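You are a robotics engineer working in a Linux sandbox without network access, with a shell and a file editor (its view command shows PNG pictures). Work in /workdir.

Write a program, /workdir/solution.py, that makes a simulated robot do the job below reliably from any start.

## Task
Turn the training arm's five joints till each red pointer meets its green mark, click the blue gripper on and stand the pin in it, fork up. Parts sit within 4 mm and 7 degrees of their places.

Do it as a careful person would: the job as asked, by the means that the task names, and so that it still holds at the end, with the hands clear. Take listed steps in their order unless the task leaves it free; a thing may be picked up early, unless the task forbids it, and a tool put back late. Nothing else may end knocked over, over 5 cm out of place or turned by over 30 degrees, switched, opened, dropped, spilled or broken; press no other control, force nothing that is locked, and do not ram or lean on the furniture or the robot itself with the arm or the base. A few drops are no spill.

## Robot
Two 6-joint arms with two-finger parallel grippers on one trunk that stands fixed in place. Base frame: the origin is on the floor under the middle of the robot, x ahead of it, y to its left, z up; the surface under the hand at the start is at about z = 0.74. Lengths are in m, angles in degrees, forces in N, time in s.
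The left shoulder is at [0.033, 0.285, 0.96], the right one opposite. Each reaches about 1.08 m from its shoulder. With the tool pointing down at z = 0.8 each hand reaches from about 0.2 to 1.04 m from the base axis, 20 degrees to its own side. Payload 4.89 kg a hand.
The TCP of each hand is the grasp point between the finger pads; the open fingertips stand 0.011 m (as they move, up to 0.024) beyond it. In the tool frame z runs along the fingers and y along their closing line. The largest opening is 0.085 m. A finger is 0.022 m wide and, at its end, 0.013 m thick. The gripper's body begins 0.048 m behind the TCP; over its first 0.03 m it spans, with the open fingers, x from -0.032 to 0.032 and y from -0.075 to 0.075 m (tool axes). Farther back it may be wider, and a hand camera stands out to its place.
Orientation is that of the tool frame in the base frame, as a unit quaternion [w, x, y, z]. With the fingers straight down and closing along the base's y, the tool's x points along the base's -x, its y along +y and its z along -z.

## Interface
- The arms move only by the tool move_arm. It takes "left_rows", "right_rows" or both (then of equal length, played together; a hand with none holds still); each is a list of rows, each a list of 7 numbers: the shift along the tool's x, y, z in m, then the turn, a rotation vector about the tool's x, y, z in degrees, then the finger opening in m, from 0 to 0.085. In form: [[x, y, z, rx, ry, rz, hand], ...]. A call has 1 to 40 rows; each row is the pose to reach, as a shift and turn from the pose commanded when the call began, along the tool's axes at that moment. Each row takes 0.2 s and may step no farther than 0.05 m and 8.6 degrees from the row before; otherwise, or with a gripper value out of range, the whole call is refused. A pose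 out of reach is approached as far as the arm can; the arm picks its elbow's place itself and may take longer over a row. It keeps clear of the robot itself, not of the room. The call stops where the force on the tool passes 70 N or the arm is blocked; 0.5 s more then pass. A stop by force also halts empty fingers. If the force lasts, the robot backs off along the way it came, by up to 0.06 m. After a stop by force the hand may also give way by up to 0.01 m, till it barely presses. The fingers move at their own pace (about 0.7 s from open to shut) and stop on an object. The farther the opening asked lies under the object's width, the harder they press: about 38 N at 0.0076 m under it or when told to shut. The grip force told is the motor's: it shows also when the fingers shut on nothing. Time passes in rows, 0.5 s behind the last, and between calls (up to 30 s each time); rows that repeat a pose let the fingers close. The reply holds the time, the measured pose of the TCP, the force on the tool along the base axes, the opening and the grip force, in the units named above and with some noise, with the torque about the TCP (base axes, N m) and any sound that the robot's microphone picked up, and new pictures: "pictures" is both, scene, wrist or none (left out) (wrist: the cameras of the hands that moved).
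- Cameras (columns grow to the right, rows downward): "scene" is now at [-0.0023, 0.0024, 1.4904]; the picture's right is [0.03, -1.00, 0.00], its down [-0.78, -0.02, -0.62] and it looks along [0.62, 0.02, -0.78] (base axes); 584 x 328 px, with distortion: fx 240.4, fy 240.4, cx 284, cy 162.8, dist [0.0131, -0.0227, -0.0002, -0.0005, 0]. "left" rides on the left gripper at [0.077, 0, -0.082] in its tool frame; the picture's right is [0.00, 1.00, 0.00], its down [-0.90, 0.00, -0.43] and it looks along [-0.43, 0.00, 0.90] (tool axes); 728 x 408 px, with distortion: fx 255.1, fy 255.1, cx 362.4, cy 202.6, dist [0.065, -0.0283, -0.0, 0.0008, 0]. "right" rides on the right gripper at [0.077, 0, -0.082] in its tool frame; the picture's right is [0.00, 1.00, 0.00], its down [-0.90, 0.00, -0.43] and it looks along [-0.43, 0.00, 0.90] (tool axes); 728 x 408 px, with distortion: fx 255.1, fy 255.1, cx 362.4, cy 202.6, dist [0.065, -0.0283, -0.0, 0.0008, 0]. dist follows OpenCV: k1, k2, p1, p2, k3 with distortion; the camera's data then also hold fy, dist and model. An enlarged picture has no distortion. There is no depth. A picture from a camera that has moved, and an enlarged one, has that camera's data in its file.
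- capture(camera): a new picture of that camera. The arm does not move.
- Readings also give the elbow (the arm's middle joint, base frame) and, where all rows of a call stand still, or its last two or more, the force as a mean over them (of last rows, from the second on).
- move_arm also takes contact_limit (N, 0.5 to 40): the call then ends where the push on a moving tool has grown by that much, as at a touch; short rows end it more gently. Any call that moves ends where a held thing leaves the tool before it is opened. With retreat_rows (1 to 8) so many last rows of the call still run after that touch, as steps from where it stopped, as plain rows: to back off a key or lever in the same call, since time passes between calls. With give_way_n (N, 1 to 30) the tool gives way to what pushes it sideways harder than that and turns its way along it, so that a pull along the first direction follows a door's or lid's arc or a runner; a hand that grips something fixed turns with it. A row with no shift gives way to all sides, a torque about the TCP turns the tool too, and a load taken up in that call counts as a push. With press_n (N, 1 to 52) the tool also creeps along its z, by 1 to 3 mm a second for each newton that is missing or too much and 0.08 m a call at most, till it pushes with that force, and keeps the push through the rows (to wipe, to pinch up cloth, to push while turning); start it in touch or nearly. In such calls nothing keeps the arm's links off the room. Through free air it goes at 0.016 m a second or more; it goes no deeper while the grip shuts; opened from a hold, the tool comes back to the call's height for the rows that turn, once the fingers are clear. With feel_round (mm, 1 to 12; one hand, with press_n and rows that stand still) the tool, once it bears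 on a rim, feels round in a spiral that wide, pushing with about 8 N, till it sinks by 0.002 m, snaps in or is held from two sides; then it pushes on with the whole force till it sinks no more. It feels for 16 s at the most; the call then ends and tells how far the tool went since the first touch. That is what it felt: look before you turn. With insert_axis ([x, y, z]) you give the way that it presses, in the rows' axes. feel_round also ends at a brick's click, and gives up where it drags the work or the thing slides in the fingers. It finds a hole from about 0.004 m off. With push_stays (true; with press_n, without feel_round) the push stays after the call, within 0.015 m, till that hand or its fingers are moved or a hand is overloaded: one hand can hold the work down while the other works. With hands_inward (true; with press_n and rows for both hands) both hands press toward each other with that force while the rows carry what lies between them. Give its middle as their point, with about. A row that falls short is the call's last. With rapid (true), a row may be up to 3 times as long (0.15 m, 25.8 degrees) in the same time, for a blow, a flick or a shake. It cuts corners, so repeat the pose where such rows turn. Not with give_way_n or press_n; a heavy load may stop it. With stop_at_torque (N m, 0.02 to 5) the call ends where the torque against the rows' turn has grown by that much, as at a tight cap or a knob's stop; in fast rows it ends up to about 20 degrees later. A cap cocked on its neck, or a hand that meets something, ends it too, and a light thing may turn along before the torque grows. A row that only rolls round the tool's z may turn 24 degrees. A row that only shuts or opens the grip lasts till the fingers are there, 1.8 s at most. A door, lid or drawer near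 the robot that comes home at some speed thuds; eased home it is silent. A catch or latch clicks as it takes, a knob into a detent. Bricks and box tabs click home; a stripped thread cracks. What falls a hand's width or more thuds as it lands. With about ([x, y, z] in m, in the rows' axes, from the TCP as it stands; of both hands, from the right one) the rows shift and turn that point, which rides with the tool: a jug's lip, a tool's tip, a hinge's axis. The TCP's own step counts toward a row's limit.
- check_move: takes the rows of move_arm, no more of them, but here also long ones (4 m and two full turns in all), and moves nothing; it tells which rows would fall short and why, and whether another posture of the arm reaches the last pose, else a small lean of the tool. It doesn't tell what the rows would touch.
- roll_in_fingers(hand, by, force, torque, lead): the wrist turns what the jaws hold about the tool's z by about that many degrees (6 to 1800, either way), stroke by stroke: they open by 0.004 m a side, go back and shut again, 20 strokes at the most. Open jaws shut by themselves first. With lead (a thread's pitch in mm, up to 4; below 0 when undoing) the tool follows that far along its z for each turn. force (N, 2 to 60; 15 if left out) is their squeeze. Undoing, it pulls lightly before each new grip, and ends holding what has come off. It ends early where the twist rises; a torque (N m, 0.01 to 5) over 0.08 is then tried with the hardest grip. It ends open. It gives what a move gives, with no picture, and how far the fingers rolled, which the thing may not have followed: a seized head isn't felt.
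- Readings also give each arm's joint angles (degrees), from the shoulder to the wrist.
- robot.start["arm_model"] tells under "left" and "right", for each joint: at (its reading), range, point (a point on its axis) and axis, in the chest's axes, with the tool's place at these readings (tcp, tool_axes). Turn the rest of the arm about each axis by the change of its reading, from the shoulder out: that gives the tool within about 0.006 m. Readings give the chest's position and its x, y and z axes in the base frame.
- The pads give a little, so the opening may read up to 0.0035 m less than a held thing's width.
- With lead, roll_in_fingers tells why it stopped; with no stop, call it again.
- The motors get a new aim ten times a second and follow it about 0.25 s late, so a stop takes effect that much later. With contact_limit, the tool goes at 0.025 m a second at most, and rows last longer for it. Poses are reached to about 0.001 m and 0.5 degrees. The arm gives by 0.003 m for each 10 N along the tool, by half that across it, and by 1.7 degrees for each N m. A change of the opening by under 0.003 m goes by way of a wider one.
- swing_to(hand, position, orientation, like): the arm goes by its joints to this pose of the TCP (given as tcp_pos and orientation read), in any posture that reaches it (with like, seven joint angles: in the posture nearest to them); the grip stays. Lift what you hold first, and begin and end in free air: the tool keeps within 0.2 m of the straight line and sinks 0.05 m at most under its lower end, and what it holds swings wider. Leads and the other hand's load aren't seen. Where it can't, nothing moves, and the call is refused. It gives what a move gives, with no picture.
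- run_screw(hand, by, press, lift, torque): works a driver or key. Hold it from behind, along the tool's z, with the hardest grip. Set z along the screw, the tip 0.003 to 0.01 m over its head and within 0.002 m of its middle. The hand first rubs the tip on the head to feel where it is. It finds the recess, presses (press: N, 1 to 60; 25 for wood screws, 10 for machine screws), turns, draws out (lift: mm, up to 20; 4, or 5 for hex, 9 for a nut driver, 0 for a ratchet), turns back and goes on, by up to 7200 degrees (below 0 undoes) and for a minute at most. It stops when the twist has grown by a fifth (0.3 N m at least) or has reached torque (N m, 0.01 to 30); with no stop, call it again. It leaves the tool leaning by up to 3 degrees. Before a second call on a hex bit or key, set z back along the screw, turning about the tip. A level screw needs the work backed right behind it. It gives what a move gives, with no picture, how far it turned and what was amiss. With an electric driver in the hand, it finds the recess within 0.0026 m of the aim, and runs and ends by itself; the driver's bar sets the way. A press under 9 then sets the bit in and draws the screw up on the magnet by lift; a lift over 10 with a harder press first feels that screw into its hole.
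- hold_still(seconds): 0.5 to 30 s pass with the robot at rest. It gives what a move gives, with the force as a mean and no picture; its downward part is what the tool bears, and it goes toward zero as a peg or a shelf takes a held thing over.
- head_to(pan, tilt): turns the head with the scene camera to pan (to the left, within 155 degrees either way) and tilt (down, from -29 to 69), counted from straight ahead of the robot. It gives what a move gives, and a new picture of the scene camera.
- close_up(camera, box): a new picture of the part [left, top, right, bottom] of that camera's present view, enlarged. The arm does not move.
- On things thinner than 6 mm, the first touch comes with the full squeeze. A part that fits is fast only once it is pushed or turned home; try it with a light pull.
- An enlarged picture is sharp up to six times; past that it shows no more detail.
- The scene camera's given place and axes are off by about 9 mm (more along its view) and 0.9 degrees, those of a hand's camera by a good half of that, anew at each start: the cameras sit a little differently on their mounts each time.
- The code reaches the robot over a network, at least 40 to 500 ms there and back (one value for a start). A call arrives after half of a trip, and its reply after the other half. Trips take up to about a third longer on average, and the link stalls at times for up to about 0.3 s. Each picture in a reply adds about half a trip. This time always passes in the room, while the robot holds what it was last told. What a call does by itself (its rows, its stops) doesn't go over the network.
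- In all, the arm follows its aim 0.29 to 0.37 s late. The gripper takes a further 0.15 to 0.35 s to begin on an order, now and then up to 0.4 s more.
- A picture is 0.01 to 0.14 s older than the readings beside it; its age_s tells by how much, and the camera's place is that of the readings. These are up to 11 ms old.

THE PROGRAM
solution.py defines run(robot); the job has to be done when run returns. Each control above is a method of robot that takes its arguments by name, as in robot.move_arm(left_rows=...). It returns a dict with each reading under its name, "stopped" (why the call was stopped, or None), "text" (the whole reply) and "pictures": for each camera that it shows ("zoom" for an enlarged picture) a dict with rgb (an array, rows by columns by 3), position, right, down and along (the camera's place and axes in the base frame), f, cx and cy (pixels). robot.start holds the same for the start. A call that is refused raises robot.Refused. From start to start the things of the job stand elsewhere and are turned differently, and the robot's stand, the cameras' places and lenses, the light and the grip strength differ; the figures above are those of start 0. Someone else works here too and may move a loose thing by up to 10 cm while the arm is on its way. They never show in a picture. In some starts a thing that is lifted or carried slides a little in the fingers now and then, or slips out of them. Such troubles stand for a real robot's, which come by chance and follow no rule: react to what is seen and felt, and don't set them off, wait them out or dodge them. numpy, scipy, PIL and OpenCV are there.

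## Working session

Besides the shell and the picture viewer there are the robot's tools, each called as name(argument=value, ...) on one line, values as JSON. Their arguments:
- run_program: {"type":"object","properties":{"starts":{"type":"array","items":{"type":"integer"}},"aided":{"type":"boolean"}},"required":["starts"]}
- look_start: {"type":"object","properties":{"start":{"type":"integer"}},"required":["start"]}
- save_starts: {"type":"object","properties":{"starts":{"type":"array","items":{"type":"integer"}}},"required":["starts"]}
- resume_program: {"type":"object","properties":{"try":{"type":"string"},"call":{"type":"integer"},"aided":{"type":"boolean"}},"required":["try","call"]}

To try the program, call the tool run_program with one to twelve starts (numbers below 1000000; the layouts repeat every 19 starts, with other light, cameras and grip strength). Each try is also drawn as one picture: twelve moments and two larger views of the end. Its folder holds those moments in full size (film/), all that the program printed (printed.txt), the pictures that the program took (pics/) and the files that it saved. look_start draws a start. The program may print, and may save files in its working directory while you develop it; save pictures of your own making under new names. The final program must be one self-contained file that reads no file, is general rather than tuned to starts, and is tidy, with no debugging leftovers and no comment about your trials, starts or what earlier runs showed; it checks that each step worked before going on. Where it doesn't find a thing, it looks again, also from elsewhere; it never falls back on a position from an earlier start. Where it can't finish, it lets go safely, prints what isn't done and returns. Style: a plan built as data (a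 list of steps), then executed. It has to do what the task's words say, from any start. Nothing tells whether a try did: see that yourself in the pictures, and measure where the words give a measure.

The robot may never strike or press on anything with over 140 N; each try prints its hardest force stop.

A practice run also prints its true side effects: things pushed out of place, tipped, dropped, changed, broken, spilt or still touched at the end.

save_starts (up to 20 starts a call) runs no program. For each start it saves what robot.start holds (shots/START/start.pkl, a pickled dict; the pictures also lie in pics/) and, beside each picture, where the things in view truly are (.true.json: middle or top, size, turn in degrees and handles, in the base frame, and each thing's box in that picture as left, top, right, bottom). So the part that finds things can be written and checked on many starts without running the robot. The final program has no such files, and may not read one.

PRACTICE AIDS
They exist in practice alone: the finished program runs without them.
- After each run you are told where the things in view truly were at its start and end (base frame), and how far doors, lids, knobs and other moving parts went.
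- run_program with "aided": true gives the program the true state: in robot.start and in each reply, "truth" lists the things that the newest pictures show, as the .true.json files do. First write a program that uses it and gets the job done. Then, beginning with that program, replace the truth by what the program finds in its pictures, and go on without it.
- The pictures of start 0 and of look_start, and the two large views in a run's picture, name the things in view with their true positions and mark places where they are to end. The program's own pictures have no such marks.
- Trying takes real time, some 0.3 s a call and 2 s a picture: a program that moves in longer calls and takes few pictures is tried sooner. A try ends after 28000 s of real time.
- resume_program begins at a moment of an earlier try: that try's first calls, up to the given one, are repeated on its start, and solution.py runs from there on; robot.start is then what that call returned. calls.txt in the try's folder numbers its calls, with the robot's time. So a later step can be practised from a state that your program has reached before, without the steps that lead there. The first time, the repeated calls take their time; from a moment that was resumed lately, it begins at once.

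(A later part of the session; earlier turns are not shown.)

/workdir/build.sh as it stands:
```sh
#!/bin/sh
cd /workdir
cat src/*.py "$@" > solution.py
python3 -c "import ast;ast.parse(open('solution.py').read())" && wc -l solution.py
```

```bash
cd /workdir; cat src/e_job.py
```

```text
# ---------------------------------------------------------------- the job

def shortest_way(lengths):
    """The hops of the shortest way from stop 0 to stop 1, if there is one; a length of 0 bars a hop."""
    before, hops, stop = dijkstra(lengths, indices=0, return_predecessors=True)[1], [], 1
    while before[stop] >= 0:
        hops.insert(0, (before[stop], stop))
        stop = before[stop]
    return hops


class Job:
    """What is known of the bench, and the steps of the work."""

    TABLE = 0.74
    STAND_OFF = 0.06   # where a straight approach begins
    PLAY = 0.016       # how much wider than a thing the fingers open
    ON_MARK = 3.0      # degrees
    STAYS = (0.0004, 0.0004, 0.1)   # how well the base plate's place repeats from one view to the next

    def __init__(self, robot):
        self.head = Head(robot)
        self.hands = [Hand(robot, "right"), Hand(robot, "left")]
        self.hand = self.hands[0]
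        self.base = None
        self.angles = np.array(LEAFLET_ANGLES)
        self.unread = 0     # how many joints, from the turret on, may have moved since they were read
        self.views = []     # those of the last reading
        self.mounted = []
        self.loose = {}
        self.around = None
        self.before = None  # a wide view of the bench while the pin stood in its block, and that pin
        self.setbacks = 0   # of the step in hand

    # what stands where

    @property
    def table(self):
        return self.TABLE if self.base is None else self.base[2, 3]

    def flange(self, angles=None):
        return link_poses(self.base, self.angles if angles is None else angles)[5]

    def arm(self, angles=None, base=None, parts=None):
        """The training arm with the parts on it; what is not given is as it stands."""
        base, angles = self.base if base is None else base, self.angles if angles is None else angles
        flange = link_poses(base, angles)[5]
        return arm_solids(base, angles) + [solid for part in (self.mounted if parts is None else parts)
                                           for solid in placed(part.solids, flange @ part.seat)]

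    def things(self, angles=None, without=None):
        return self.arm(angles) + [
            solid for name, solids in self.loose.items() if name != without for solid in solids]

    def obstacles(self, angles=None, without=None):
        return np.vstack([surface(self.things(angles, without)), surface(TRUNK, 0.06),
                          self.around.walls, self.around.keep_off])

    # getting about

    def low_stops(self, goal):
        """Tool poses from which to come up to the goal from any side, with the load low until it is near."""
        hand = self.hand
        target = hand.load_at(goal)
        for bearing, (radius, drop) in product(range(0, 360, 45), (
                (0.05, -0.005), (0.08, 0.04), (0.085, 1), (0.12, 0.1), (0.12, 1), (0.17, 1))):
            place = np.maximum(target + moved(turn(Z, bearing), (radius, 0, -drop)),
                               (self.around.near + 0.05, -1, self.table + 0.065))
            for tool in (goal, hand.aim) if drop == 1 and apart(goal, hand.aim)[1] > 20 else (goal,):
                yield shift(place - hand.load_at(tool)) @ tool

    def hazards(self, tools):
        """For the straight way between any two tool poses, its length times the harm of dropping the load there.

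        That grows with the height, over the training arm and near the bench's edge.
        """
        places = np.array([self.hand.load_at(tool) for tool in tools])
        ways = np.linspace(places[:, None], places, 11)
        height, inside = ways[..., 2] - self.table, np.maximum(ways[..., 0] - self.around.near, 0)
        over_arm = KDTree(surface(self.arm())[:, :2]).query(ways[..., :2], distance_upper_bound=0.035)[0] < 1
        harm = (0.002 + height ** 2) * (1 + 3 * over_arm + 4 * np.exp(-inside / 0.05))
        turns = np.arccos(np.clip((np.einsum("aij,bij->ab", tools[:, :3, :3], tools[:, :3, :3]) - 1) / 2, -1, 1))
        return harm.mean(0) * np.maximum(norm(ways[-1] - ways[0], axis=2), 0.29 * turns)

    def route(self, goal):
        """Poses along a free way for the working hand to the goal, or None."""
        hand = self.hand
        among = hand.outline(), self.obstacles(), self.table
        start, end = hand.solve(hand.aim, hand.joints), hand.solve(goal)
        start = hand.joints if start is None else start
        if not hand.has_room(end, 0, *among):
            return None
        ends = [(hand.aim, hand.room(start, *among)), (goal, hand.room(end, *among))]
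        vias = hand.detours(hand.aim, start) + hand.detours(goal, end)
        vias += [hand.solve(tool, end) for tool in self.low_stops(goal)] if hand.load else []
        stops = np.array([start, end] + [via for via in vias if hand.has_room(via, 0, *among)])
        tolls = 5 + (20000 * self.hazards(np.array([hand.forward(stop)[0] for stop in stops])) if hand.load else 0)

        def leg(a, b, wanted):
            """The even way between two stops, slower where it is narrow; None if it is too narrow."""
            length, share, way = hand.span(a, b), 0.0, []
            while share < 1:
                joints = a + (b - a) * share
                way.append(hand.forward(joints)[0])
                gap = hand.room(joints, *among)
                if gap < min(wanted, *(least - 0.002 + apart(way[-1], pose)[0] / 8 for pose, least in ends)):
                    return None
                share += np.clip(gap, 0.006, 0.035) / length
            return way + [hand.forward(b)[0]]

        for wanted in (0.015, 0.008, 0.003) if hand.load else (0.025, 0.01, 0.003):
            lengths, legs, refusals = norm(stops[:, None] - stops, axis=2) + tolls, {}, 0
            while refusals < 8 and (hops := shortest_way(lengths)):
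                for hop in sorted(set(hops) - set(legs), key=min):
                    legs[hop] = leg(stops[hop[0]], stops[hop[1]], wanted)
                    if not legs[hop]:
                        lengths[hop] = 0
                        break
                else:
                    missed = hand.first_missed([stops[b] for _, b in hops])
                    if missed is None:
                        return [pose for hop in hops for pose in legs[hop]][1:-1] + [goal]
                    a, b = hops[missed]
                    lengths[a if b == 1 else slice(None), b] = 0
                    refusals += 1
        return None

    def travel(self, goal):
        """Go to the goal; False, with nothing moved, if there is no free way."""
        way = self.route(goal)
        if way and not self.hand.follow(way):
            self.hand.pause()
            self.check_load()
            raise Stuck(f"the {self.hand.name} hand was stopped on its way")
        return bool(way)

    def go(self, goal):
        if not self.travel(goal):
            raise Stuck(f"the {self.hand.name} hand has no free way")

    def stand_before(self, target, distance, bearing, slant):
        """Bring the hand's camera as near to that viewpoint as it can get, and open an empty hand wide."""
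        hand = self.hand
        among = hand.outline() + finger_solids(Hand.WIDE), self.obstacles(), self.table
        for share, other, more in product((1, 0.7, 0.4), (0, -12, 12, -25), (0, 0.04, 0.09)):
            goal = hand.viewpoint(target, distance + more, bearing * share, slant + other)
            joints = hand.solve(goal)
            if hand.has_room(joints, 0.025, *among) and hand.may_reach([joints]) and self.travel(goal):
                if not hand.load:
                    hand.set_fingers(Hand.WIDE)
                return True
        return False

    def use(self, hand):
        """Make this the working hand."""
        if hand is not self.hand:
            self.park()
            self.hand = hand
        if hand.base is None:
            self.calibrate()
        self.base = hand.base

    def is_parked(self):
        return apart(self.hand.pose, self.hand.home)[0] < 0.02

    def park(self):
        if not self.is_parked():
            self.go(self.hand.home)

    def clear_view(self):
        """Take both hands up and to the sides."""
        for hand in self.hands:
            raised = shift(max(0.0, self.TABLE + 0.38 - hand.aim[2, 3]) * Z) @ hand.aim
            if not hand.follow(line(hand.aim, raised, 0.035) + line(raised, hand.home, 0.035)):
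                raise Stuck(f"the {hand.name} hand did not get to its side")

    # measuring the training arm

    def fit_arm(self, camera, views, place=(0, 0, 0), angle=0, mount=(0, 0), **options):
        """Fit the arm to a camera's views; return its base, its angles and the camera's mount.

        The spreads are: place as (metres across, metres up, degrees), angle in degrees, mount as (metres, degrees).
        """
        def model(changes):
            for view in views:
                view.pose = view.given @ pose_of(camera.mount + changes[11:])
            return self.arm(self.angles + changes[6:11], self.base @ pose_of(changes[:6]))

        spread = np.r_[place[0], place[0], place[1], 0, 0, place[2], np.ones(5) * angle, np.repeat(mount, 3)]
        changes = fit(model, spread, views, **options)
        return self.base @ pose_of(changes[:6]), self.angles + changes[6:11], camera.mount + changes[11:]

    def link_support(self, views, link, angles):
        others = self.arm(angles)[len(arm_solids(self.base, angles)):]
        others += arm_solids(self.base, angles, [k for k in range(6) if k != link])
        return support(arm_solids(self.base, angles, [link]), views, others)

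    def tip(self):
        poses = link_poses(self.base, self.angles)
        return [poses[4][:3, 3], moved(poses[5], (0, 0, 0.07 + 0.04 * len(self.mounted)))]

    def middle(self):
        return np.mean([pose[:3, 3] for pose in link_poses(self.base, self.angles)], axis=0)

    def arm_view(self, camera):
        return camera.view([pose[:3, 3] for pose in link_poses(self.base, self.angles)] + self.tip(), 0.05)

    def close_views(self):
        """The whole arm and its tip, as the working hand sees them."""
        return [self.arm_view(self.hand), self.hand.view(self.tip(), 0.03)]

    def note_surroundings(self):
        self.around = surroundings(self.head.view(BENCH, 0), self.base, self.arm())

    def find_arm(self):
        head = self.head
        head.face(*[(0, 50), (20, 42), (-20, 42), (0, 62)][self.setbacks % 4])
        wide = head.view(BENCH, 0)
        for guess in likeliest(wide, arm_solids(np.eye(4), self.angles), arm_guesses(wide, self.TABLE), 0.025)[:4]:
            self.base = guess
            view = self.arm_view(head)
            self.base, _, mount = self.fit_arm(head, [view], (0.03, 0, 6), mount=(0.007, 0.7),
                                               spans=(0.015,), reaches=WIDEST)
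            if support(self.arm(), [view]) > 0.4:
                head.mount = mount
                self.note_surroundings()
                return
        raise Stuck("the training arm is not to be seen")

    def calibrate(self):
        """Find the working hand's camera mount, and the arm, from views all round."""
        hand, views = self.hand, []
        for bearing, slant in ((0, 40), (55, 45), (20, 8), (-55, 45)):
            if self.stand_before(self.middle(), 0.27, bearing, slant):
                views += self.close_views()
                if len(views) == 2:
                    self.base = self.fit_arm(hand, views[:1], (0.015, 0.015, 2), spans=(0.04, 0.012))[0]
        if len(views) < 6:
            raise Stuck(f"the {hand.name} hand cannot get round the training arm")
        self.base, _, hand.mount = self.fit_arm(hand, views[::2], (0.01, 0.01, 2), 0, (0.005, 0.5), spans=(0.02, 0.008))
        self.base, self.angles, hand.mount = self.fit_arm(hand, views, (0.005, 0.005, 1), 2, (0.003, 0.5))
        if not self.confirm_angles(views, 5):
            raise Stuck("the joints do not show clearly")
        hand.base = self.base

    def measure_arm(self):
        """Calibrate the first hand on the arm, and the head on what that hand found."""
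        head = self.head
        self.use(self.hands[0])
        self.park()
        view = self.arm_view(head)
        head.mount = self.fit_arm(head, [view], mount=(0.006, 0.6), spans=(0.04, 0.012), reaches=WIDEST)[2]
        self.note_surroundings()

    def shows(self, joint, views):
        """Whether the views bear out the joint's angle, by some link that it carries."""
        return any(self.link_support(views, link, self.angles) > 0.5 for link in range(joint + 1, 6))

    def confirm_angles(self, views, count):
        """Whether the views bear out the first so many joints; one that is not as thought is tried all round."""
        for joint in range(count):
            if not self.shows(joint, views):
                tries = [self.angles + change * np.eye(5)[joint] for change in sorted(range(-180, 180, 2), key=abs)]
                best = max(tries, key=lambda angles: self.link_support(views, joint + 1, angles))
                if self.link_support(views, joint + 1, best) < SURE:
                    return False
                self.angles = best
                self.angles = self.fit_arm(self.hand, views, self.STAYS, 2)[1]
        return True

    def near_seat(self, part, views, heights=(0,)):
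        """Where the views show the part in or on its seat, or None."""
        below = self.mounted[:self.mounted.index(part)] if part in self.mounted else self.mounted
        others = self.arm(parts=below)
        seat = self.flange() @ part.seat
        poses = [fitted(part.solids, seat @ shift(height * Z), views, (0.001, 0.001, 0.003, 2, 2, 4), others, seat)
                 for height in heights]
        pose, share = best_of(part.solids, poses, views, others)
        if share < SURE:
            return None
        return rolled(pose, views, others, 10, 10) if part is PIN else pose

    def sits(self, part, views):
        """Whether the views show the part home in its seat."""
        pose = self.near_seat(part, views)
        return pose is not None and np.less(apart(self.flange() @ part.seat, pose), (0.0025, 6)).all()

    def is_read(self):
        return not self.unread

    def read_arm(self):
        """Measure the joint angles and see that the mounted parts sit; in doubt, from more sides."""
        views, spread = [], np.where(np.arange(5) < self.unread, 3, 0.1)
        for bearing in (0, 40, -40):
            if self.stand_before(self.middle(), 0.24 + 0.02 * self.setbacks, bearing, 45):
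                views += self.close_views()
                self.angles = self.fit_arm(self.hand, views, self.STAYS, spread, reaches=WIDER)[1]
                if self.sits(self.mounted[-1], views) if self.mounted else self.shows(self.unread - 1, views):
                    break
        if not views:
            raise Stuck("there is no free place to look at the training arm from")
        while self.mounted and not self.sits(self.mounted[-1], views):
< truncated lines 303-547 >
...placed(part.solids, pose)), 0.012) for bearing in (-50, 50)
                if self.stand_before(part.middle(pose), 0.19, bearing, 30)]

    def look_again(self, part, pose, side_views):
        """From the stand-off, the part's exact pose."""
        others = self.things(without=part.name)
        view = self.hand.view(surface(placed(part.solids, pose)), 0.012)
        around = turned_about(pose[:3, 3], shift(-pose[:3, 3]) @ pose)
        matches = [best_match(view, part.solids, [pose], 0.003, others),
                   best_match(view, part.solids, around[-7:] + around[:8], 0.01, others)]
        pose, share = max(matches, key=lambda match: match[1])
        views = side_views + [view]
        if side_views and share > FAINT:
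            level = fitted(part.solids, pose, views, ON_LEVEL, others, reaches=WIDER)
            pose = level if is_upright(level) else propped(part, level, views, others)
            share = max(share, support(placed(part.solids, pose), [view], others))
        if share < SURE:
            raise Stuck(f"the {part.name} is no longer where it was")
        return pose

    # carrying a part

    def seats(self, part, angles=None):
        """The part's seat, both ways round."""
        return [self.flange(angles) @ part.seat @ turn(Z, yaw) for yaw in (0, 180)]

    def free_places(self, part, rests):
        """Poses for the part on bare bench, well away from everything, and handy for its seat."""
        cloud = np.vstack([self.obstacles(without=part.name), surface(self.arm(MARKS))])[:, :2]
        around = [moved(self.base, (x, y, 0)) for x in (-0.1, -0.03, 0.04) for y in (-0.24, -0.2, 0.2, 0.27)]
        around.sort(key=lambda spot: -min(0.13, norm(cloud - spot[:2], axis=1).min()))
        return [shift(spot) @ turn(Z, yaw) @ rest
                for rest in rests for spot in around[:3] for yaw in (90, 0, 180, 270)]

    def ways_to_carry(self, part, pose, targets, hands, angles=None):
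        """Hands and grasps with room both at the part and at one of the targets, the handiest first."""
        others = self.obstacles(angles, without=part.name)
        cloud = np.vstack([others, surface(placed(part.solids, pose))])
        options = [grasp for grasp in part_grasps(part, pose) if tilt_of(pose @ grasp.tool) < 80]
        rated = [(doubt + 1.5 * self.hand.blindness(tool) + awkwardness([pose @ tool, target @ tool]), g, t)
                 for g, (tool, _, doubt) in enumerate(options) for t, target in enumerate(targets)
                 if tilt_of(target @ tool) < 95]
        rated = sorted((cost + 25 * (hand.base is None), h, g, t)
                       for h, hand in enumerate(hands) for cost, g, t in rated)

        @cache
        def way(h, g, t, spare):
            """The way in to the target t, or with t None to the part."""
            if spare and not way(h, g, t, 0):
                return None
            place, points = (pose, cloud) if t is None else (targets[t], others)
            return self.way_in(hands[h], place @ options[g].tool, options[g].width, points, spare)

        given = set()
        for spare, (_, h, g, t) in product((0.012, 0.006, 0), rated):
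            if (h, g) not in given and way(h, g, None, spare) and way(h, g, t, spare):
                if all(hands[h].may_reach(way(h, g, end, spare)) for end in (None, t)):
                    given.add((h, g))
                    yield hands[h], options[g].tool, options[g].width

    def fetch(self, part, pose, targets):
        """Pick the part up so that it can be brought to one of the targets."""
        side_views, choice = [], None
        self.loose[part.name] = placed(part.solids, pose)
        for _ in range(6):
            choice = (choice and self.pick_one(self.ways_to_carry(part, pose, targets, [self.hand]))
                      or self.pick_one(self.ways_to_carry(part, pose, targets, self.hands)))
            if not choice:
                raise Stuck(f"there is no room to grip the {part.name}")
            hand, hold, width = choice
            side_views = side_views if hand is self.hand else []
            self.use(hand)
            if not side_views and (tilt_of(pose @ hold) > 20 or not is_upright(pose)):
                side_views = self.side_views(part, pose)
            if not self.approach(pose @ hold, width):
                continue
            planned, pose = pose, self.look_again(part, pose, side_views)
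            self.loose[part.name] = placed(part.solids, pose)
            hold = min((grasp.tool for grasp in part_grasps(part, pose)),
                       key=lambda tool: np.dot(apart(hold, tool), (2000, 1)))
            near = np.less(apart(planned, pose), (0.004, 8)).all()
            if near and self.fits([pose @ hold], width, [self.obstacles()]):
                break
        else:
            raise Stuck(f"the fingers do not get to the {part.name}")
        hand.follow(line(hand.aim, backed(pose @ hold, self.STAND_OFF)))
        self.close_in(pose @ hold, width)
        hand.load, self.views = (part, inv(hold)), []
        del self.loose[part.name]
        hand.follow(line(hand.aim, shift(0.03 * Z) @ hand.aim, 0.003))
        self.check_load()

    def check_load(self):
        if self.hand.load and self.hand.width < Hand.EMPTY:
            raise Stuck(f"the {self.hand.load[0].name} slipped out of the fingers")

    def bring(self, targets, height):
        """Carry the load to that height over the handiest target at which the hand has room; return that one."""
        hand, cloud = self.hand, self.obstacles()
        for target in sorted(targets, key=lambda target: round(awkwardness([hand.carrying(target)]))):
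            tool = hand.carrying(target)
            if self.fits([tool], hand.width, [cloud]) and self.travel(shift(height * Z) @ tool):
                return target
        raise Stuck(f"there is no room to bring the {hand.load[0].name} where it should go")

    def put_down(self, places):
        hand, part = self.hand, self.hand.load[0]
        place = self.bring(places, 0.03)
        self.look_at_load()
        hand.settle(shift(0.015 * Z) @ hand.carrying(place))
        if hand.glide(shift(0.003 * Z) @ hand.carrying(place), 0.001, contact_limit=4):
            hand.glide(shift(-0.002 * Z) @ hand.carrying(place), 0.0004, contact_limit=2)
        self.loose[part.name] = placed(part.solids, place)
        self.let_go()

    def empty_hand(self):
        if self.hand.load:
            part = self.hand.load[0]
            self.put_down(self.free_places(part, part.rests[:2]))

    def within_reach(self, part, pose):
        """Whether the part can be taken from there to its seat once the joints are on their marks."""
        return any(self.ways_to_carry(part, pose, self.seats(part, MARKS), self.hands, MARKS))

    def set_aside(self, part, pose):
        """Move the part to a free place within reach of its seat; if the arm hangs over it, swing that away first."""
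        rests = part.rests[:2] + [inv(footprint(part, pose)[0])]

        @cache
        def good_places(rest):
            return [place for place in self.free_places(part, [rests[rest]]) if self.within_reach(part, place)]

        for swing, rest in product((0, -50, 50), range(3)):
            places, angles = good_places(rest), self.angles + swing * np.eye(5)[0]
            if any(self.ways_to_carry(part, pose, places, self.hands, angles)):
                if swing:
                    self.turn_joint(0, angles[0])
                    self.read_arm()
                    self.park()
                self.fetch(part, pose, places)
                self.put_down(places)
                return
        raise Stuck(f"there is no room to grip the {part.name}")

    def make_room(self):
        """If the turned arm would hang over the blue gripper, set that aside first."""
        self.empty_hand()
        pose = self.find(GRIPPER)
        if not self.within_reach(GRIPPER, pose):
            self.set_aside(GRIPPER, pose)

    # mounting a part

    def look_at_load(self, *points):
        """Measure how the part lies in the fingers, in a view that also shows the points.

        Returns the view, or None if the part does not show clearly in it.
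        """
        hand = self.hand
        part, held = hand.load
        view = hand.view(np.vstack([surface(placed(part.solids, hand.pose @ held)), *points]), 0.012)
        self.check_load()
        pose, share = in_fingers(part, hand.pose, held, view, self.things())
        if share < FAIR:
            return None
        hand.load = part, inv(hand.pose) @ pose
        return view

    def sight(self, seat):
        """Measure, in one picture, the held part and its seat; return where the seat really is."""
        hand = self.hand
        part, held = hand.load
        view = self.look_at_load(moved(seat, (0, 0, -0.02)))
        if view is None:
            raise Stuck(f"the {part.name} does not show clearly in the fingers")
        if (np.abs(vector_of(inv(held) @ hand.load[1])) > (0.004, 0.004, 0.004, 6, 6, 18)).any():
            raise Stuck(f"the {part.name} slid in the fingers")
        near = self.arm()[len(arm_solids(self.base, self.angles, range(4))):]
        cover = placed(part.solids, hand.pose @ hand.load[1])
        return fitted(placed(near, inv(seat)), seat, [view], (0.001, 0.001, 0.0002, 0, 0, 0), cover)

    def feel_home(self, seat):
        """Lower the held part in small steps, yielding where the seat's rim pushes it; whether it went home."""
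        hand, part, bumps, aside = self.hand, self.hand.load[0], 0, np.zeros(2)
        hand.pause(1.5)
        free_force = hand.force
        for _ in range(70):
            height = (inv(seat) @ hand.pose @ hand.load[1])[2, 3]
            push = (hand.force - free_force) @ seat[:3, :3]
            last_bit = height < 0.002
            bumped = push[2] > (5.5 if last_bit and part.clicks else 2.8)
            if "snap" in hand.sounds if part.clicks else height < 0.0003 or bumped and last_bit:
                return True
            bumps += bumped
            if bumps > 5 or height < -0.003:
                break
            if norm(push[:2]) > (0.8 if bumped else 1.7):
                aside += np.clip(0.00025 * push[:2], -0.0007, 0.0007)
            elif not bumped:
                aside *= 0.8
            step = 0.0008 if bumped else -0.0005 if last_bit else -0.001
            hand.nudge(hand.carrying(seat @ shift((*aside, height))), shift(step * seat[:3, 2]))
            self.check_load()
        hand.follow(line(hand.aim, shift((part.depth + 0.01 - height) * seat[:3, 2]) @ hand.aim, 0.002))
        return False

    def insert(self):
        """Bring the held part over its seat, aim it by sight, lower it home and let go."""
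        hand, part = self.hand, self.hand.load[0]
        expected = self.bring(self.seats(part), part.depth + 0.02)
        for gap in (0.006, 0.003):
            seat = self.sight(expected)
            hand.settle(hand.carrying(seat @ shift((part.depth + gap) * Z)))
        self.unread = 5
        if not self.feel_home(self.sight(expected)):
            raise Stuck(f"the {part.name} did not go home")
        self.let_go()
        self.mounted.append(part)

    def is_mounted(self, part):
        return part in self.mounted

    def mount(self, part):
        if self.setbacks % 4 == 3 or self.hand.load and self.hand.load[0] is not part:
            self.empty_hand()
        if not self.hand.load:
            pose = self.find(part)
            if not self.within_reach(part, pose):
                self.set_aside(part, pose)
                return
            self.fetch(part, pose, self.seats(part))
        self.insert()

    # setbacks

    def recover(self):
        """Let go of whatever is gripped but not carried; with the hand empty, have the joints read anew."""
        hand = self.hand
        hand.pause(1.5)
        if hand.load and hand.width < Hand.EMPTY:
            hand.load = None
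            hand.set_fingers(self.PLAY)
        if not hand.load and not hand.opening:
            self.let_go()
        if hand.base is not None and not hand.load:
            self.unread = 5

    def leave_safely(self):
        for action in (self.empty_hand, self.park) if self.base is not None else ():
            try:
                action()
            except (Stuck, self.hand.robot.Refused) as reason:
                print(f"While clearing the hands: {reason}.")


# ---------------------------------------------------------------- the plan

# check tells whether the step holds; one without is done once its action has gone through.
# A step is carried out up to `runs` times; the work goes on without one that is not `needed`.
Step = namedtuple("Step", "words action check details runs needed", defaults=(None, (), 10, True))

PLAN = [
    Step("take the hands out of view", Job.clear_view),
    Step("find the training arm", Job.find_arm),
    Step("measure the training arm", Job.measure_arm),
    Step("read the joints", Job.read_arm, Job.is_read, runs=100),
    Step("get the blue gripper out of the arm's way", Job.make_room, runs=4, needed=False),
    *(Step(f"turn the {name} to its mark", Job.turn_joint, Job.is_on_mark, (joint,))
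      for joint, name in enumerate(JOINTS)),
    Step("true the joints up", Job.true_up, Job.is_true, runs=3, needed=False),
    Step("bring back joints that gave way", Job.bring_back, Job.has_kept, runs=5, needed=False),
    Step("click the blue gripper on", Job.mount, Job.is_mounted, (GRIPPER,), runs=12),
    Step("stand the pin in the gripper", Job.mount, Job.is_mounted, (PIN,), runs=12),
    Step("take the hands clear", Job.park, Job.is_parked),
]
MOST_SETBACKS = 10


def execute(plan, job):
    """Always carry out the first step that does not hold; return the steps that are left undone."""
    runs, setbacks = Counter(), Counter()

    def holds(step):
        return step.check(job, *step.details) if step.check else runs[step.words] > setbacks[step.words]

    def spent(step):
        return runs[step.words] >= step.runs or setbacks[step.words] >= MOST_SETBACKS

    def next_step():
        return next((step for step in plan if not holds(step) and (step.needed or not spent(step))), None)

    while (step := next_step()) and not spent(step):
        runs[step.words] += 1
        job.setbacks = setbacks[step.words]
        try:
            step.action(job, *step.details)
        except (Stuck, job.hand.robot.Refused) as reason:
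            print(f"While trying to {step.words}: {reason}.")
            setbacks[step.words] += 4 if isinstance(reason, Lost) else 1
            job.recover()
    if step:
        job.leave_safely()
    return [step for step in plan if step.needed and not holds(step)]


def run(robot):
    undone = execute(PLAN, Job(robot))
    if undone:
        print("Not done: " + "; ".join(step.words for step in undone) + ".")
    else:
        print("Done: the pointers are on their marks, the gripper is on and the pin stands in it.")
```

```bash
cd /workdir; cat src/d_hand.py
```

```text
# ---------------------------------------------------------------- the robot

class Camera:
    """One of the robot's cameras, with the correction of its mount found so far."""

    def __init__(self, robot, name):
        self.robot, self.name = robot, name
        self.lens = robot.start["pictures"][name]
        self.mount = np.zeros(6)
        self.base = None   # the training arm's base plate as this camera places it, once calibrated

    def enlarged(self, given, points, margin, cover=()):
        """A View of the points and a margin in metres round them, from the camera's given pose."""
        local = moved(inv(given @ pose_of(self.mount)), np.reshape(points, (-1, 3)))
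        depth = np.maximum(local[:, 2:], 0.03)
        focal, size = self.lens["f"], np.array(self.lens["rgb"].shape[1::-1])
        pixels = local[:, :2] / depth * focal + (self.lens["cx"], self.lens["cy"])
        low, high = (pixels - margin * focal / depth).min(0), (pixels + margin * focal / depth).max(0)
        extent = size * np.clip(((high - low) / size).max(), 1 / 6, 1)
        corner = np.clip((low + high - extent) / 2, 0, size - extent)
        reply = self.robot.close_up(camera=self.name, box=[int(v) for v in np.r_[corner, corner + extent]])
        return View(reply["pictures"]["zoom"], self.mount, cover)


class Head(Camera):
    def __init__(self, robot):
        super().__init__(robot, "scene")
        self.given = camera_pose(self.lens)

    def face(self, pan, tilt):
        self.given = camera_pose(self.robot.head_to(pan=pan, tilt=tilt)["pictures"]["scene"])

    def view(self, points, margin):
        return self.enlarged(self.given, points, margin)


class Hand(Camera):
    """An arm with its gripper and camera."""

    WIDE = 0.085
    EMPTY = 0.008
    REAL_JOINTS = [0, 1, 3, 4, 5, 6]
    EASY = np.array([(-120, -80, 14, 15, 25, -168), (120, 100, 155, 235, 155, 168)])
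    LINK_RADIUS = 0.06
    GIVE = np.array([0.00015, 0.00015, 0.0003])

    def __init__(self, robot, name):
        super().__init__(robot, name)
        model = robot.start["arm_model"][name]
        chest = shift(robot.start["chest position"])
        chest[:3, :3] = np.transpose(robot.start["chest axes"])
        self.rest, self.range, self.points, self.axes = (
            np.array(model[key], float)[self.REAL_JOINTS] for key in ("at", "range", "point", "axis"))
        self.points, self.axes = moved(chest, self.points), self.axes @ chest[:3, :3].T
        self.tool = shift(model["tcp"])
        self.tool[:3, :3] = Rotation.from_matrix(np.transpose(model["tool_axes"])).as_matrix()
        self.tool = chest @ self.tool
        self.sounds = []
        self.note(robot.start)
        self.aim, self.opening = self.pose, self.WIDE
        self.eye = inv(self.pose) @ camera_pose(self.lens)
        self.home = shift((0.36, np.sign(self.points[0, 1]) * 0.55, 1.17)) @ DOWN
        self.load = None      # (part, its pose in the tool's frame)
        self.dead_ends = []   # tool poses to which no way was found since the last grip

    def note(self, reply):
        w, x, y, z = reply[self.name + "_orientation"]
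        self.pose = shift(reply[self.name + "_tcp_pos"])
        self.pose[:3, :3] = Rotation.from_quat([x, y, z, w]).as_matrix()
        self.joints = np.array(reply[self.name + "_joint angles"], float)[self.REAL_JOINTS]
        self.force = np.array(reply[self.name + "_contact_force"], float)
        self.width = reply[self.name + "_width"]
        self.rested, self.barred = False, []
        for text in reply["text"].splitlines():
            if text.startswith("heard:"):
                self.sounds += text[6:].replace(",", " ").split()

    # kinematics

    def forward(self, joints):
        """The tool's pose, and a point on each joint's axis with that axis."""
        pose, points, axes = np.eye(4), [], []
        for point, axis, angle in zip(self.points, self.axes, joints - self.rest):
            points.append(pose[:3, :3] @ point + pose[:3, 3])
            axes.append(pose[:3, :3] @ axis)
            about = turn(axis, angle)
            about[:3, 3] = point - about[:3, :3] @ point
            pose = pose @ about
        return pose @ self.tool, np.array(points), np.array(axes)

    def solve(self, goal, near=None):
        """Joint angles that reach the goal, or None."""
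        joints = (self.rest if near is None else near).copy()
        for _ in range(25):
            tool, points, axes = self.forward(joints)
            miss = np.r_[goal[:3, 3] - tool[:3, 3], 0.3 * cv2.Rodrigues(goal[:3, :3] @ tool[:3, :3].T)[0].ravel()]
            if norm(miss) < 1e-4:
                return joints
            slopes = np.vstack([np.cross(axes, tool[:3, 3] - points).T, 0.3 * axes.T])
            step = np.degrees(np.linalg.solve(slopes.T @ slopes + 1e-4 * np.eye(6), slopes.T @ miss))
            joints = joints + step * min(1, 25 / np.abs(step).max())
            joints[5] = (joints[5] + 180) % 360 - 180
            joints[:5] = np.clip(joints[:5], *self.range[:5].T)
        return None

    def is_easy(self, joints):
        return joints is not None and (joints > self.EASY[0]).all() and (joints < self.EASY[1]).all()

    def room(self, joints, solids, obstacles, floor, spare=0.0):
        """The least gap from the obstacles or the floor to these solids on the tool, or to the rest of
        the hand and arm grown by spare."""
        tool, points, axes = self.forward(joints)
        local = moved(inv(tool), obstacles)
        local = np.vstack([local[(np.abs(local + 0.08 * Z) < 0.17).all(1)], (1, 1, 1)])
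        gaps = []
        for index, solid in enumerate(HAND_BODY + solids):
            half, upward = norm(solid.map[:3, :3], axis=0), (tool @ solid.map)[2]
            offsets = np.abs((local - solid.map[:3, 3]) @ (solid.map[:3, :3] / half)) - half
            gap = min(np.sqrt((np.maximum(offsets, 0) ** 2).sum(1).min()), upward[3] - np.abs(upward[:3]).sum() - floor)
            gaps.append(gap - spare * (index < len(HAND_BODY)))
        corner = points[4] + (points[5] - points[4]) @ axes[4] * axes[4]
        bends = [*points[2:5], corner, corner + 0.04 * tool[:3, 2]]
        for a, b in zip(bends, bends[1:]):
            a = a + 0.02 * (a - b) / norm(a - b)
            share = np.clip((obstacles - a) @ (b - a) / ((b - a) @ (b - a)), 0, 1)
            gap = min(norm(obstacles - a - share[:, None] * (b - a), axis=1).min(), a[2] - floor, b[2] - floor)
            gaps.append(gap - self.LINK_RADIUS - spare)
        return min(*gaps, 0.04)

    def has_room(self, joints, least, *among):
        return self.is_easy(joints) and self.room(joints, *among) > least

    def span(self, start, end):
        """How long the even way between two sets of joint angles is, with a degree counted as 5 mm."""
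        tools = [self.forward(joints)[0] for joints in np.linspace(start, end, 5)]
        return 4 * (np.array([apart(a, b) for a, b in zip(tools, tools[1:])]) * (1, 0.005)).max() + 1e-6

    def detours(self, pose, joints):
        """Joint angles of places to pass through near a pose: drawn back, raised or moved aside."""
        poses = [shift(up * Z) @ backed(pose, back) for back, up in (
            (0.04, 0), (0.08, 0), (0.15, 0), (0, 0.06), (0, 0.13), (0, 0.21), (0.1, 0.2))]
        poses += [shift(side * axis + up * Z) @ pose
                  for axis, side, up in product((X, Y), (-0.07, 0.07), (0.01, 0.18))]
        found = [self.solve(via, joints) for via in poses]
        return [via for via in found if via is not None] + [joints - (0, lift, 0, 0, 0, 0) for lift in (5, 12, 22)]

    def first_missed(self, stops):
        """The index of the first of these joint angles that the robot would not get to, one after the other,
        clear of its own body; None if it would get to all."""
        way = [(index, self.forward(joints)[0]) for index, (a, b) in enumerate(zip([self.joints, *stops], stops))
               for joints in np.linspace(a, b, 2 + int(self.span(a, b) / 0.12))[1:]][:40]
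        try:
            reply = self.robot.check_move(**{self.name + "_rows": self.rows(pose for _, pose in way)})
        except self.robot.Refused:
            return 0
        short = re.search(r"fall short\D*(\d+)", reply["text"])
        return way[min(int(short[1]), len(way)) - 1][0] if short else None

    def may_reach(self, stops):
        """Whether it would get to all, without asking again about much the same posture until the arm has moved."""
        if any(np.abs(stops[-1] - joints).max() < 4 for joints in self.barred):
            return False
        if self.first_missed(stops) is None:
            return True
        self.barred.append(stops[-1])
        return False

    # motion

    def rows(self, poses):
        """The poses as rows from the present aim, with a turn counted on past half a circle."""
        rows, last = [], np.zeros(3)
        for pose in poses:
            offset, rotation = np.split(vector_of(inv(self.aim) @ pose), 2)
            other_way = rotation * (1 - 360 / (norm(rotation) + 1e-9))
            last = other_way if norm(other_way - last) < norm(rotation - last) and norm(rotation) > 20 else rotation
            rows.append([*map(float, (*offset, *last, self.opening))])
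        return rows

    def follow(self, poses, **options):
        """Play the poses; False if the move was stopped or fell short."""
        self.sounds = []
        for first in range(0, len(poses), 40):
            some = poses[first:first + 40]
            reply = self.robot.move_arm(**{self.name + "_rows": self.rows(some)}, **options)
            self.note(reply)
            if reply["stopped"] or apart(self.pose, some[-1])[0] > 0.012:
                self.aim = self.pose
                return False
            self.aim = some[-1]
        return True

    def glide(self, goal, step=0.015, **options):
        """Go straight to the goal, keeping the offset by which the arm now follows its aim."""
        return self.follow(line(self.aim, self.aim @ inv(self.pose) @ goal, step), **options)

    def nudge(self, goal, ahead=np.eye(4)):
        """Make up for most of the way from the measured pose to the goal, plus a step ahead; then rest."""
        aim = ahead @ self.aim @ pose_of(0.6 * vector_of(inv(self.pose) @ goal))
        self.follow(line(self.aim, aim, 0.005, 2) + [aim] * 3)

    def settle(self, goal, within=0.0005):
        """Bring the measured pose onto a goal in free air."""
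        if apart(self.pose, goal)[0] > 0.003:
            self.glide(goal, 0.005)
        for _ in range(4):
            distance, angle = apart(self.pose, goal)
            if distance < within and angle < 0.4:
                break
            self.nudge(goal)

    def relax(self, free_force):
        """Give way until the hand no longer pushes on what it grips."""
        for _ in range(3):
            push = (self.force - free_force) @ self.pose[:3, :3]
            if norm(push) < 2:
                break
            self.follow([self.aim @ shift(np.clip(push * self.GIVE, -0.003, 0.003))] * 4)

    def set_fingers(self, opening):
        opening = float(np.clip(opening, 0, self.WIDE))
        if opening != self.opening:
            self.opening = opening
            self.follow([self.aim])

    def pause(self, seconds=0.5):
        self.note(self.robot.hold_still(seconds=seconds))
        self.rested = True

    def blindness(self, hold):
        """By how many degrees the camera looks too nearly along the axis of a thing held like this."""
        sight = moved(hold, self.eye[:3, 3]) - hold[:3, 3]
        return max(0.0, 40 - np.degrees(np.arccos(abs(sight[2]) / norm(sight))))

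    def carrying(self, pose):
        """The tool's pose that has its load at the given pose."""
        return pose @ inv(self.load[1])

    def load_at(self, tool):
        """Where the middle of the load is with the tool at that pose."""
        return self.load[0].middle(tool @ self.load[1])

    def outline(self):
        """The solids that ride on the tool."""
        return finger_solids(self.width) + (placed(self.load[0].solids, self.load[1]) if self.load else [])

    # looking

    def viewpoint(self, target, distance, bearing, slant):
        """The tool's pose that has the target in the camera's picture, clear of the fingers,
        seen along a bearing and slant degrees off plumb."""
        sight = self.eye @ turn(X, 13)
        tool = turn(Z, bearing) @ turn(Y, np.degrees(np.arccos(sight[2, 2])) - slant) @ DOWN
        eye = tool @ sight
        return shift(target - distance * eye[:3, 2] - eye[:3, 3]) @ tool

    def view(self, points, margin):
        if not self.rested:
            self.pause()
        return self.enlarged(self.pose @ self.eye, points, margin, placed(finger_solids(self.width), self.pose))
```

```bash
cd /workdir; sed -n 300,550p src/e_job.py
```

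```text
        if not views:
            raise Stuck("there is no free place to look at the training arm from")
        while self.mounted and not self.sits(self.mounted[-1], views):
            print(f"The {self.mounted.pop().name} does not sit in its place.")
        if not self.mounted and not self.confirm_angles(views, self.unread):
            print("The joints do not show clearly; going by what the hand felt.")
        self.unread, self.views = 0, views

    # gripping

    def way_in(self, hand, tool, width, cloud, spare=0.0):
        """The joint angles at the stand-off and at the tool's pose, if the open hand has room all the way in."""
        if any(np.less(apart(tool, dead_end), (0.015, 10)).all() for dead_end in hand.dead_ends):
            return None
        fingers, stops = finger_solids(width + self.PLAY), []
        for back in np.linspace(0, self.STAND_OFF, 4):
            stops.append(hand.solve(backed(tool, back), stops[-1] if stops else None))
            if not hand.has_room(stops[-1], 0.0025, fingers, cloud, self.table, spare):
                return None
        return [stops[-1], stops[0]]

    def fits(self, tools, width, clouds):
        """Whether the working hand can get in to each pose, among that pose's obstacles."""
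        ways = list(takewhile(bool, (self.way_in(self.hand, tool, width, cloud) for tool, cloud in zip(tools, clouds))))
        return len(ways) == len(tools) and all(map(self.hand.may_reach, ways))

    def approach(self, tool, width):
        """Open the fingers and go to the stand-off; False if there is no free way."""
        self.hand.set_fingers(width + self.PLAY)
        went = self.travel(backed(tool, self.STAND_OFF))
        if not went:
            self.hand.dead_ends.append(tool)
        return went

    def pick_one(self, options):
        """The first of the options; after setbacks, a later one."""
        some = list(islice(options, 1 + self.setbacks // 2))
        return some[-1] if some else None

    def close_in(self, tool, width):
        """From the stand-off, go in and grip; return the force on the hand as it was in free air."""
        hand = self.hand
        hand.pause()
        free_force, stand_off = hand.force, hand.aim
        if not hand.glide(tool, 0.004, contact_limit=6):
            hand.follow(line(hand.aim, stand_off, 0.008))
            raise Stuck("the fingers touched something on their way in")
        hand.settle(tool)
        hand.set_fingers(0)
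        hand.dead_ends.clear()
        if abs(hand.width - width + 0.001) > 0.004:
            raise Stuck("the fingers did not close on what they should")
        return free_force

    def let_go(self):
        hand = self.hand
        hand.load = None
        hand.set_fingers(hand.width + self.PLAY)
        hand.follow(line(hand.aim, backed(hand.aim, self.STAND_OFF), 0.008))

    # turning the joints

    def felt_angles(self, link, hold, guess):
        """The joint angles that the pose of the gripping hand implies."""
        def miss(angles):
            off = vector_of(inv(link_poses(self.base, angles)[link] @ hold) @ self.hand.pose)
            return np.r_[off[:3] / MM, off[3:], (angles - guess) / 20]

        return least_squares(miss, guess).x

    def ways_to_turn(self, joint, aim):
        """Links to hold, with the hold, its width and the angles that one stroke then gets to.

        Long strokes and handy holds come first. The joints before this one are led onto their
        marks too, except by the mounted gripper, which that would pull off.
        """
        rest = aim - self.angles[joint]
        counts = sorted({int(abs(rest) / STROKES[joint] * finer) + 1 for finer in (1, 2, 4)})
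        handles = FOREARM if joint < 3 else CAPPED_FLANGE if self.mounted else FLANGE
        for strokes, handle in product(counts, handles):
            goal = self.angles.copy()
            goal[joint] += rest / strokes
            if handles is not CAPPED_FLANGE:
                goal[:joint] = MARKS[:joint]
            stages = np.linspace(self.angles, goal, 4)
            frames = np.array([link_poses(self.base, angles)[handle.link] @ handle.frame for angles in stages])
            clouds = [self.obstacles(angles) for angles in stages]
            for grasp in sorted(grasps(handle.grip), key=lambda grasp: grasp.doubt + awkwardness(frames @ grasp.tool)):
                if self.fits(frames @ grasp.tool, grasp.width, clouds):
                    yield handle.link, handle.frame @ grasp.tool, grasp.width, goal

    def is_on_mark(self, joint):
        return abs(self.angles[joint] - MARKS[joint]) < self.ON_MARK

    def turn_joint(self, joint, aim=0.0):
        """Grip the arm and lead the joint one stroke towards the aim, which is its mark unless given."""
        self.empty_hand()
        self.use(self.hands[self.setbacks // 3 % 2])
        hand, choice = self.hand, self.pick_one(self.ways_to_turn(joint, aim))
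        if not choice:
            raise Stuck(f"there is no room to turn the {JOINTS[joint]}")
        link, hold, width, goal = choice
        start = link_poses(self.base, self.angles)[link]
        if not self.approach(start @ hold, width):
            raise Stuck(f"the {hand.name} hand has no free way")
        free_force = self.close_in(start @ hold, width)

        self.unread, lead, asked = link, inv(start) @ hand.aim, goal
        way = np.linspace(self.angles, goal, 2 + int(np.abs(goal - self.angles).max() / 2.5))[1:]
        for _ in range(4):
            poses = [link_poses(self.base, angles)[link] @ lead for angles in way]
            went = hand.follow(poses + poses[-1:] * 2, contact_limit=30)
            self.angles = self.felt_angles(link, hold, goal)
            if not went:
                raise Stuck(f"the {JOINTS[joint]} resisted")
            if (np.abs(goal - self.angles) < (0.4, 0.4, 0.4, 0.7, 0.7)).all() or abs(goal[joint]) > self.ON_MARK:
                break
            asked = asked + np.clip(0.7 * (goal - self.angles), -1.5, 1.5)
            way = [asked]
        hand.relax(free_force)
        self.let_go()

    def offset(self, angles):
        """How far the pin's place is from where it is with every pointer on its mark."""
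        ends = [moved(self.flange(some) @ PIN.seat, [0 * Z, 0.035 * Z]) for some in (angles, MARKS)]
        return norm(ends[0] - ends[1], axis=1).max()

    def is_true(self):
        too_late = bool(self.mounted or self.hand.load)
        return too_late or self.offset(self.angles) < 0.0012 and np.abs(self.angles - MARKS).max() < 1

    def true_up(self):
        """Take out what the joints are still off by, all at once, with the flange in the fingers."""
        self.turn_joint(4)

    def has_kept(self):
        return self.offset(self.angles) < 0.0025

    def bring_back(self):
        """Turn back the joint that takes the pin's place farthest off."""
        self.turn_joint(int(np.argmax([self.offset(alone) for alone in np.diag(self.angles)])))

    # finding the loose things

    def head_lookout(self, pan, tilt, aside=0.0):
        self.park()
        self.head.face(pan, tilt)
        return self.head, self.head.view(BENCH + aside * Y, 0)

    def lookouts(self):
        """Cameras with a wide view of the bench, from one place after another."""
        yield self.head_lookout(0, 50)
        for x, y in ((0, -0.2), (0, 0.2), (-0.15, 0), (0.12, 0.05)):
            spot = moved(self.base, (x, y, 0))
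            if self.stand_before(spot, 0.38, -200 * y, 15):
                yield self.hand, self.hand.view(spot, 0.2)
        yield self.head_lookout(10, 60)
        yield self.head_lookout(25, 45, 0.45)

    def on_bench(self, places):
        """Those of the places that are on the bench near the training arm and not behind a leaflet, set down on it."""
        (x, y, z), (walls, _, near, right) = self.base[:3, 3], self.around

        def is_screened(place):
            sight_line = np.linspace((0, 0), place[:2], 80)
            return (norm(walls[walls[:, 2] < z + 0.01, None, :2] - sight_line, axis=2) < 0.02).any()

        return [np.r_[place[:2], z] for place in places
                if near - 0.015 < place[0] < x + 0.45 and right - 0.015 < place[1] < y + 0.7 and not is_screened(place)]

    def patches(self, view, colour, least, most):
        """Places under patches of that colour and size, the nearest to the arm first."""
        found = self.on_bench(spots(view, colour, self.table + 0.012, least, most))
        return sorted(found, key=lambda place: norm(place - self.base[:3, 3]))[:4]

    def find_block(self, camera, wide):
        for spot in self.patches(wide, "black", 0.04, 0.12):
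            view = camera.view(spot + 0.02 * Z, 0.06)
            pose, share = best_match(view, BLOCK, turned_about(spot, whole=180), 0.024, self.arm())
            if share > SURE:
                self.loose["block"] = placed(BLOCK, pose)
                return pose
        return None

    def standing_at(self, part, camera, spot):
        view = camera.view(spot + 0.025 * Z, 0.04)
        pose, share = best_match(view, part.solids, turned_about(spot, whole=180), 0.012, self.things())
        return pose if share > FAIR else None

    def lying_at(self, part, camera, spot, span):
        view, others = camera.view(spot + 0.02 * Z, 0.04 + span), self.things()
        pose, share = fallen(part, view, spot, span, others)
        if camera is self.hand and FAINT < share < SURE:
            return best_of(part.solids, [propped(part, pose, [view], others)], [view], others, IN_SIGHT)
        return pose, share

    def pin_suspects(self, camera, wide):
        """Places where the bench has changed, then those where something like the pin shows."""
        if self.before and apart(self.before[0].pose, wide.pose)[1] < 2:
            yield from self.on_bench(changes_since(self.before[0], wide, self.table + 0.009, self.before[1]))[:2]
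        places = self.on_bench(specks(wide, self.table + 0.009, self.things()))[:8]
        matches = sorted((self.lying_at(PIN, camera, spot, 0.026) for spot in places), key=lambda match: -match[1])
        yield from self.on_bench(PIN.middle(pose) for pose, share in matches[:3] if share > FAINT)

    def look_closely(self, part, spot):
        """The part's pose near the spot, or None, from two of the places round it that a hand can get to."""
        self.use(self.hands[int(spot[1] > 0.2)])
        side = np.sign(self.base[1, 3] - spot[1])
        places = (0.2, 0, 25), (0.2, 60, 25), (0.2, 70, 50), (0.2, -50, 25), (0.33, 40, 20)
        looks = (self.lying_at(part, self.hand, spot, 0.02) for distance, bearing, slant in places
                 if self.stand_before(spot, distance, side * bearing, slant))
        return next((pose for pose, share in islice(looks, 2) if share > SURE), None)

    def sightings(self, part):
        """The part's pose, or None, from one look after another: on its seat, standing as usual, fallen over."""
        yield self.near_seat(part, self.views, np.linspace(0, part.depth, 4))
        for camera, wide in self.lookouts():
            block = self.find_block(camera, wide)
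            if part is GRIPPER:
                if block is not None:
                    self.loose[PIN.name] = placed(PIN.solids, block)
                suspects = self.patches(wide, "blue", 0.005, 0.05)
                if self.setbacks % 3 < 2:
                    yield from (self.standing_at(part, camera, spot) for spot in suspects)
                for spot in suspects if camera is self.hand else ():
                    pose, share = self.lying_at(part, camera, spot, 0.02)
                    yield pose if share > SURE else None
            else:
                for x in HOLES if block is not None else ():
                    pose = self.standing_at(part, camera, moved(block, (x * MM, 0, HOLE_FLOOR)))
                    if pose is not None and not self.before:
                        self.before = wide, placed(part.solids, pose)
                    yield pose
                suspects = self.pin_suspects(camera, wide)
            yield from (self.look_closely(part, spot) for spot in suspects)

    def find(self, part):
        """The part's pose as it is now, with both hands at the sides."""
        self.loose.pop(part.name, None)
        pose = next((pose for pose in self.sightings(part) if pose is not None), None)
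        if pose is None:
            raise Lost(f"the {part.name} is not to be seen")
        self.loose[part.name] = placed(part.solids, pose)
        self.park()
        return pose

    def side_views(self, part, pose):
        return [self.hand.view(surface(placed(part.solids, pose)), 0.012) for bearing in (-50, 50)
                if self.stand_before(part.middle(pose), 0.19, bearing, 30)]

    def look_again(self, part, pose, side_views):
```

```bash
cd /workdir; ./build.sh; head -40 solution.py; nproc
```

```text
1846 solution.py
"""Turn the training arm to its marks, click the blue gripper on and stand the pin in it.

Things are measured by fitting their outlines to the edges in enlarged pictures.
Poses are 4 x 4 matrices in metres; shapes are given in millimetres.
"""
import re
from collections import Counter, namedtuple
from dataclasses import dataclass
from functools import cache
from itertools import islice, product, takewhile

import cv2
import numpy as np
from numpy.linalg import inv, norm
from scipy.optimize import least_squares
from scipy.sparse.csgraph import dijkstra
from scipy.spatial import KDTree
from scipy.spatial.transform import Rotation


class Stuck(Exception):
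    """A step cannot be carried out."""


class Lost(Stuck):
    """A part does not show from anywhere."""


# ---------------------------------------------------------------- poses

X, Y, Z = np.eye(3)
MM = 0.001


def shift(offset):
    pose = np.eye(4)
    pose[:3, 3] = offset
    return pose


2
```

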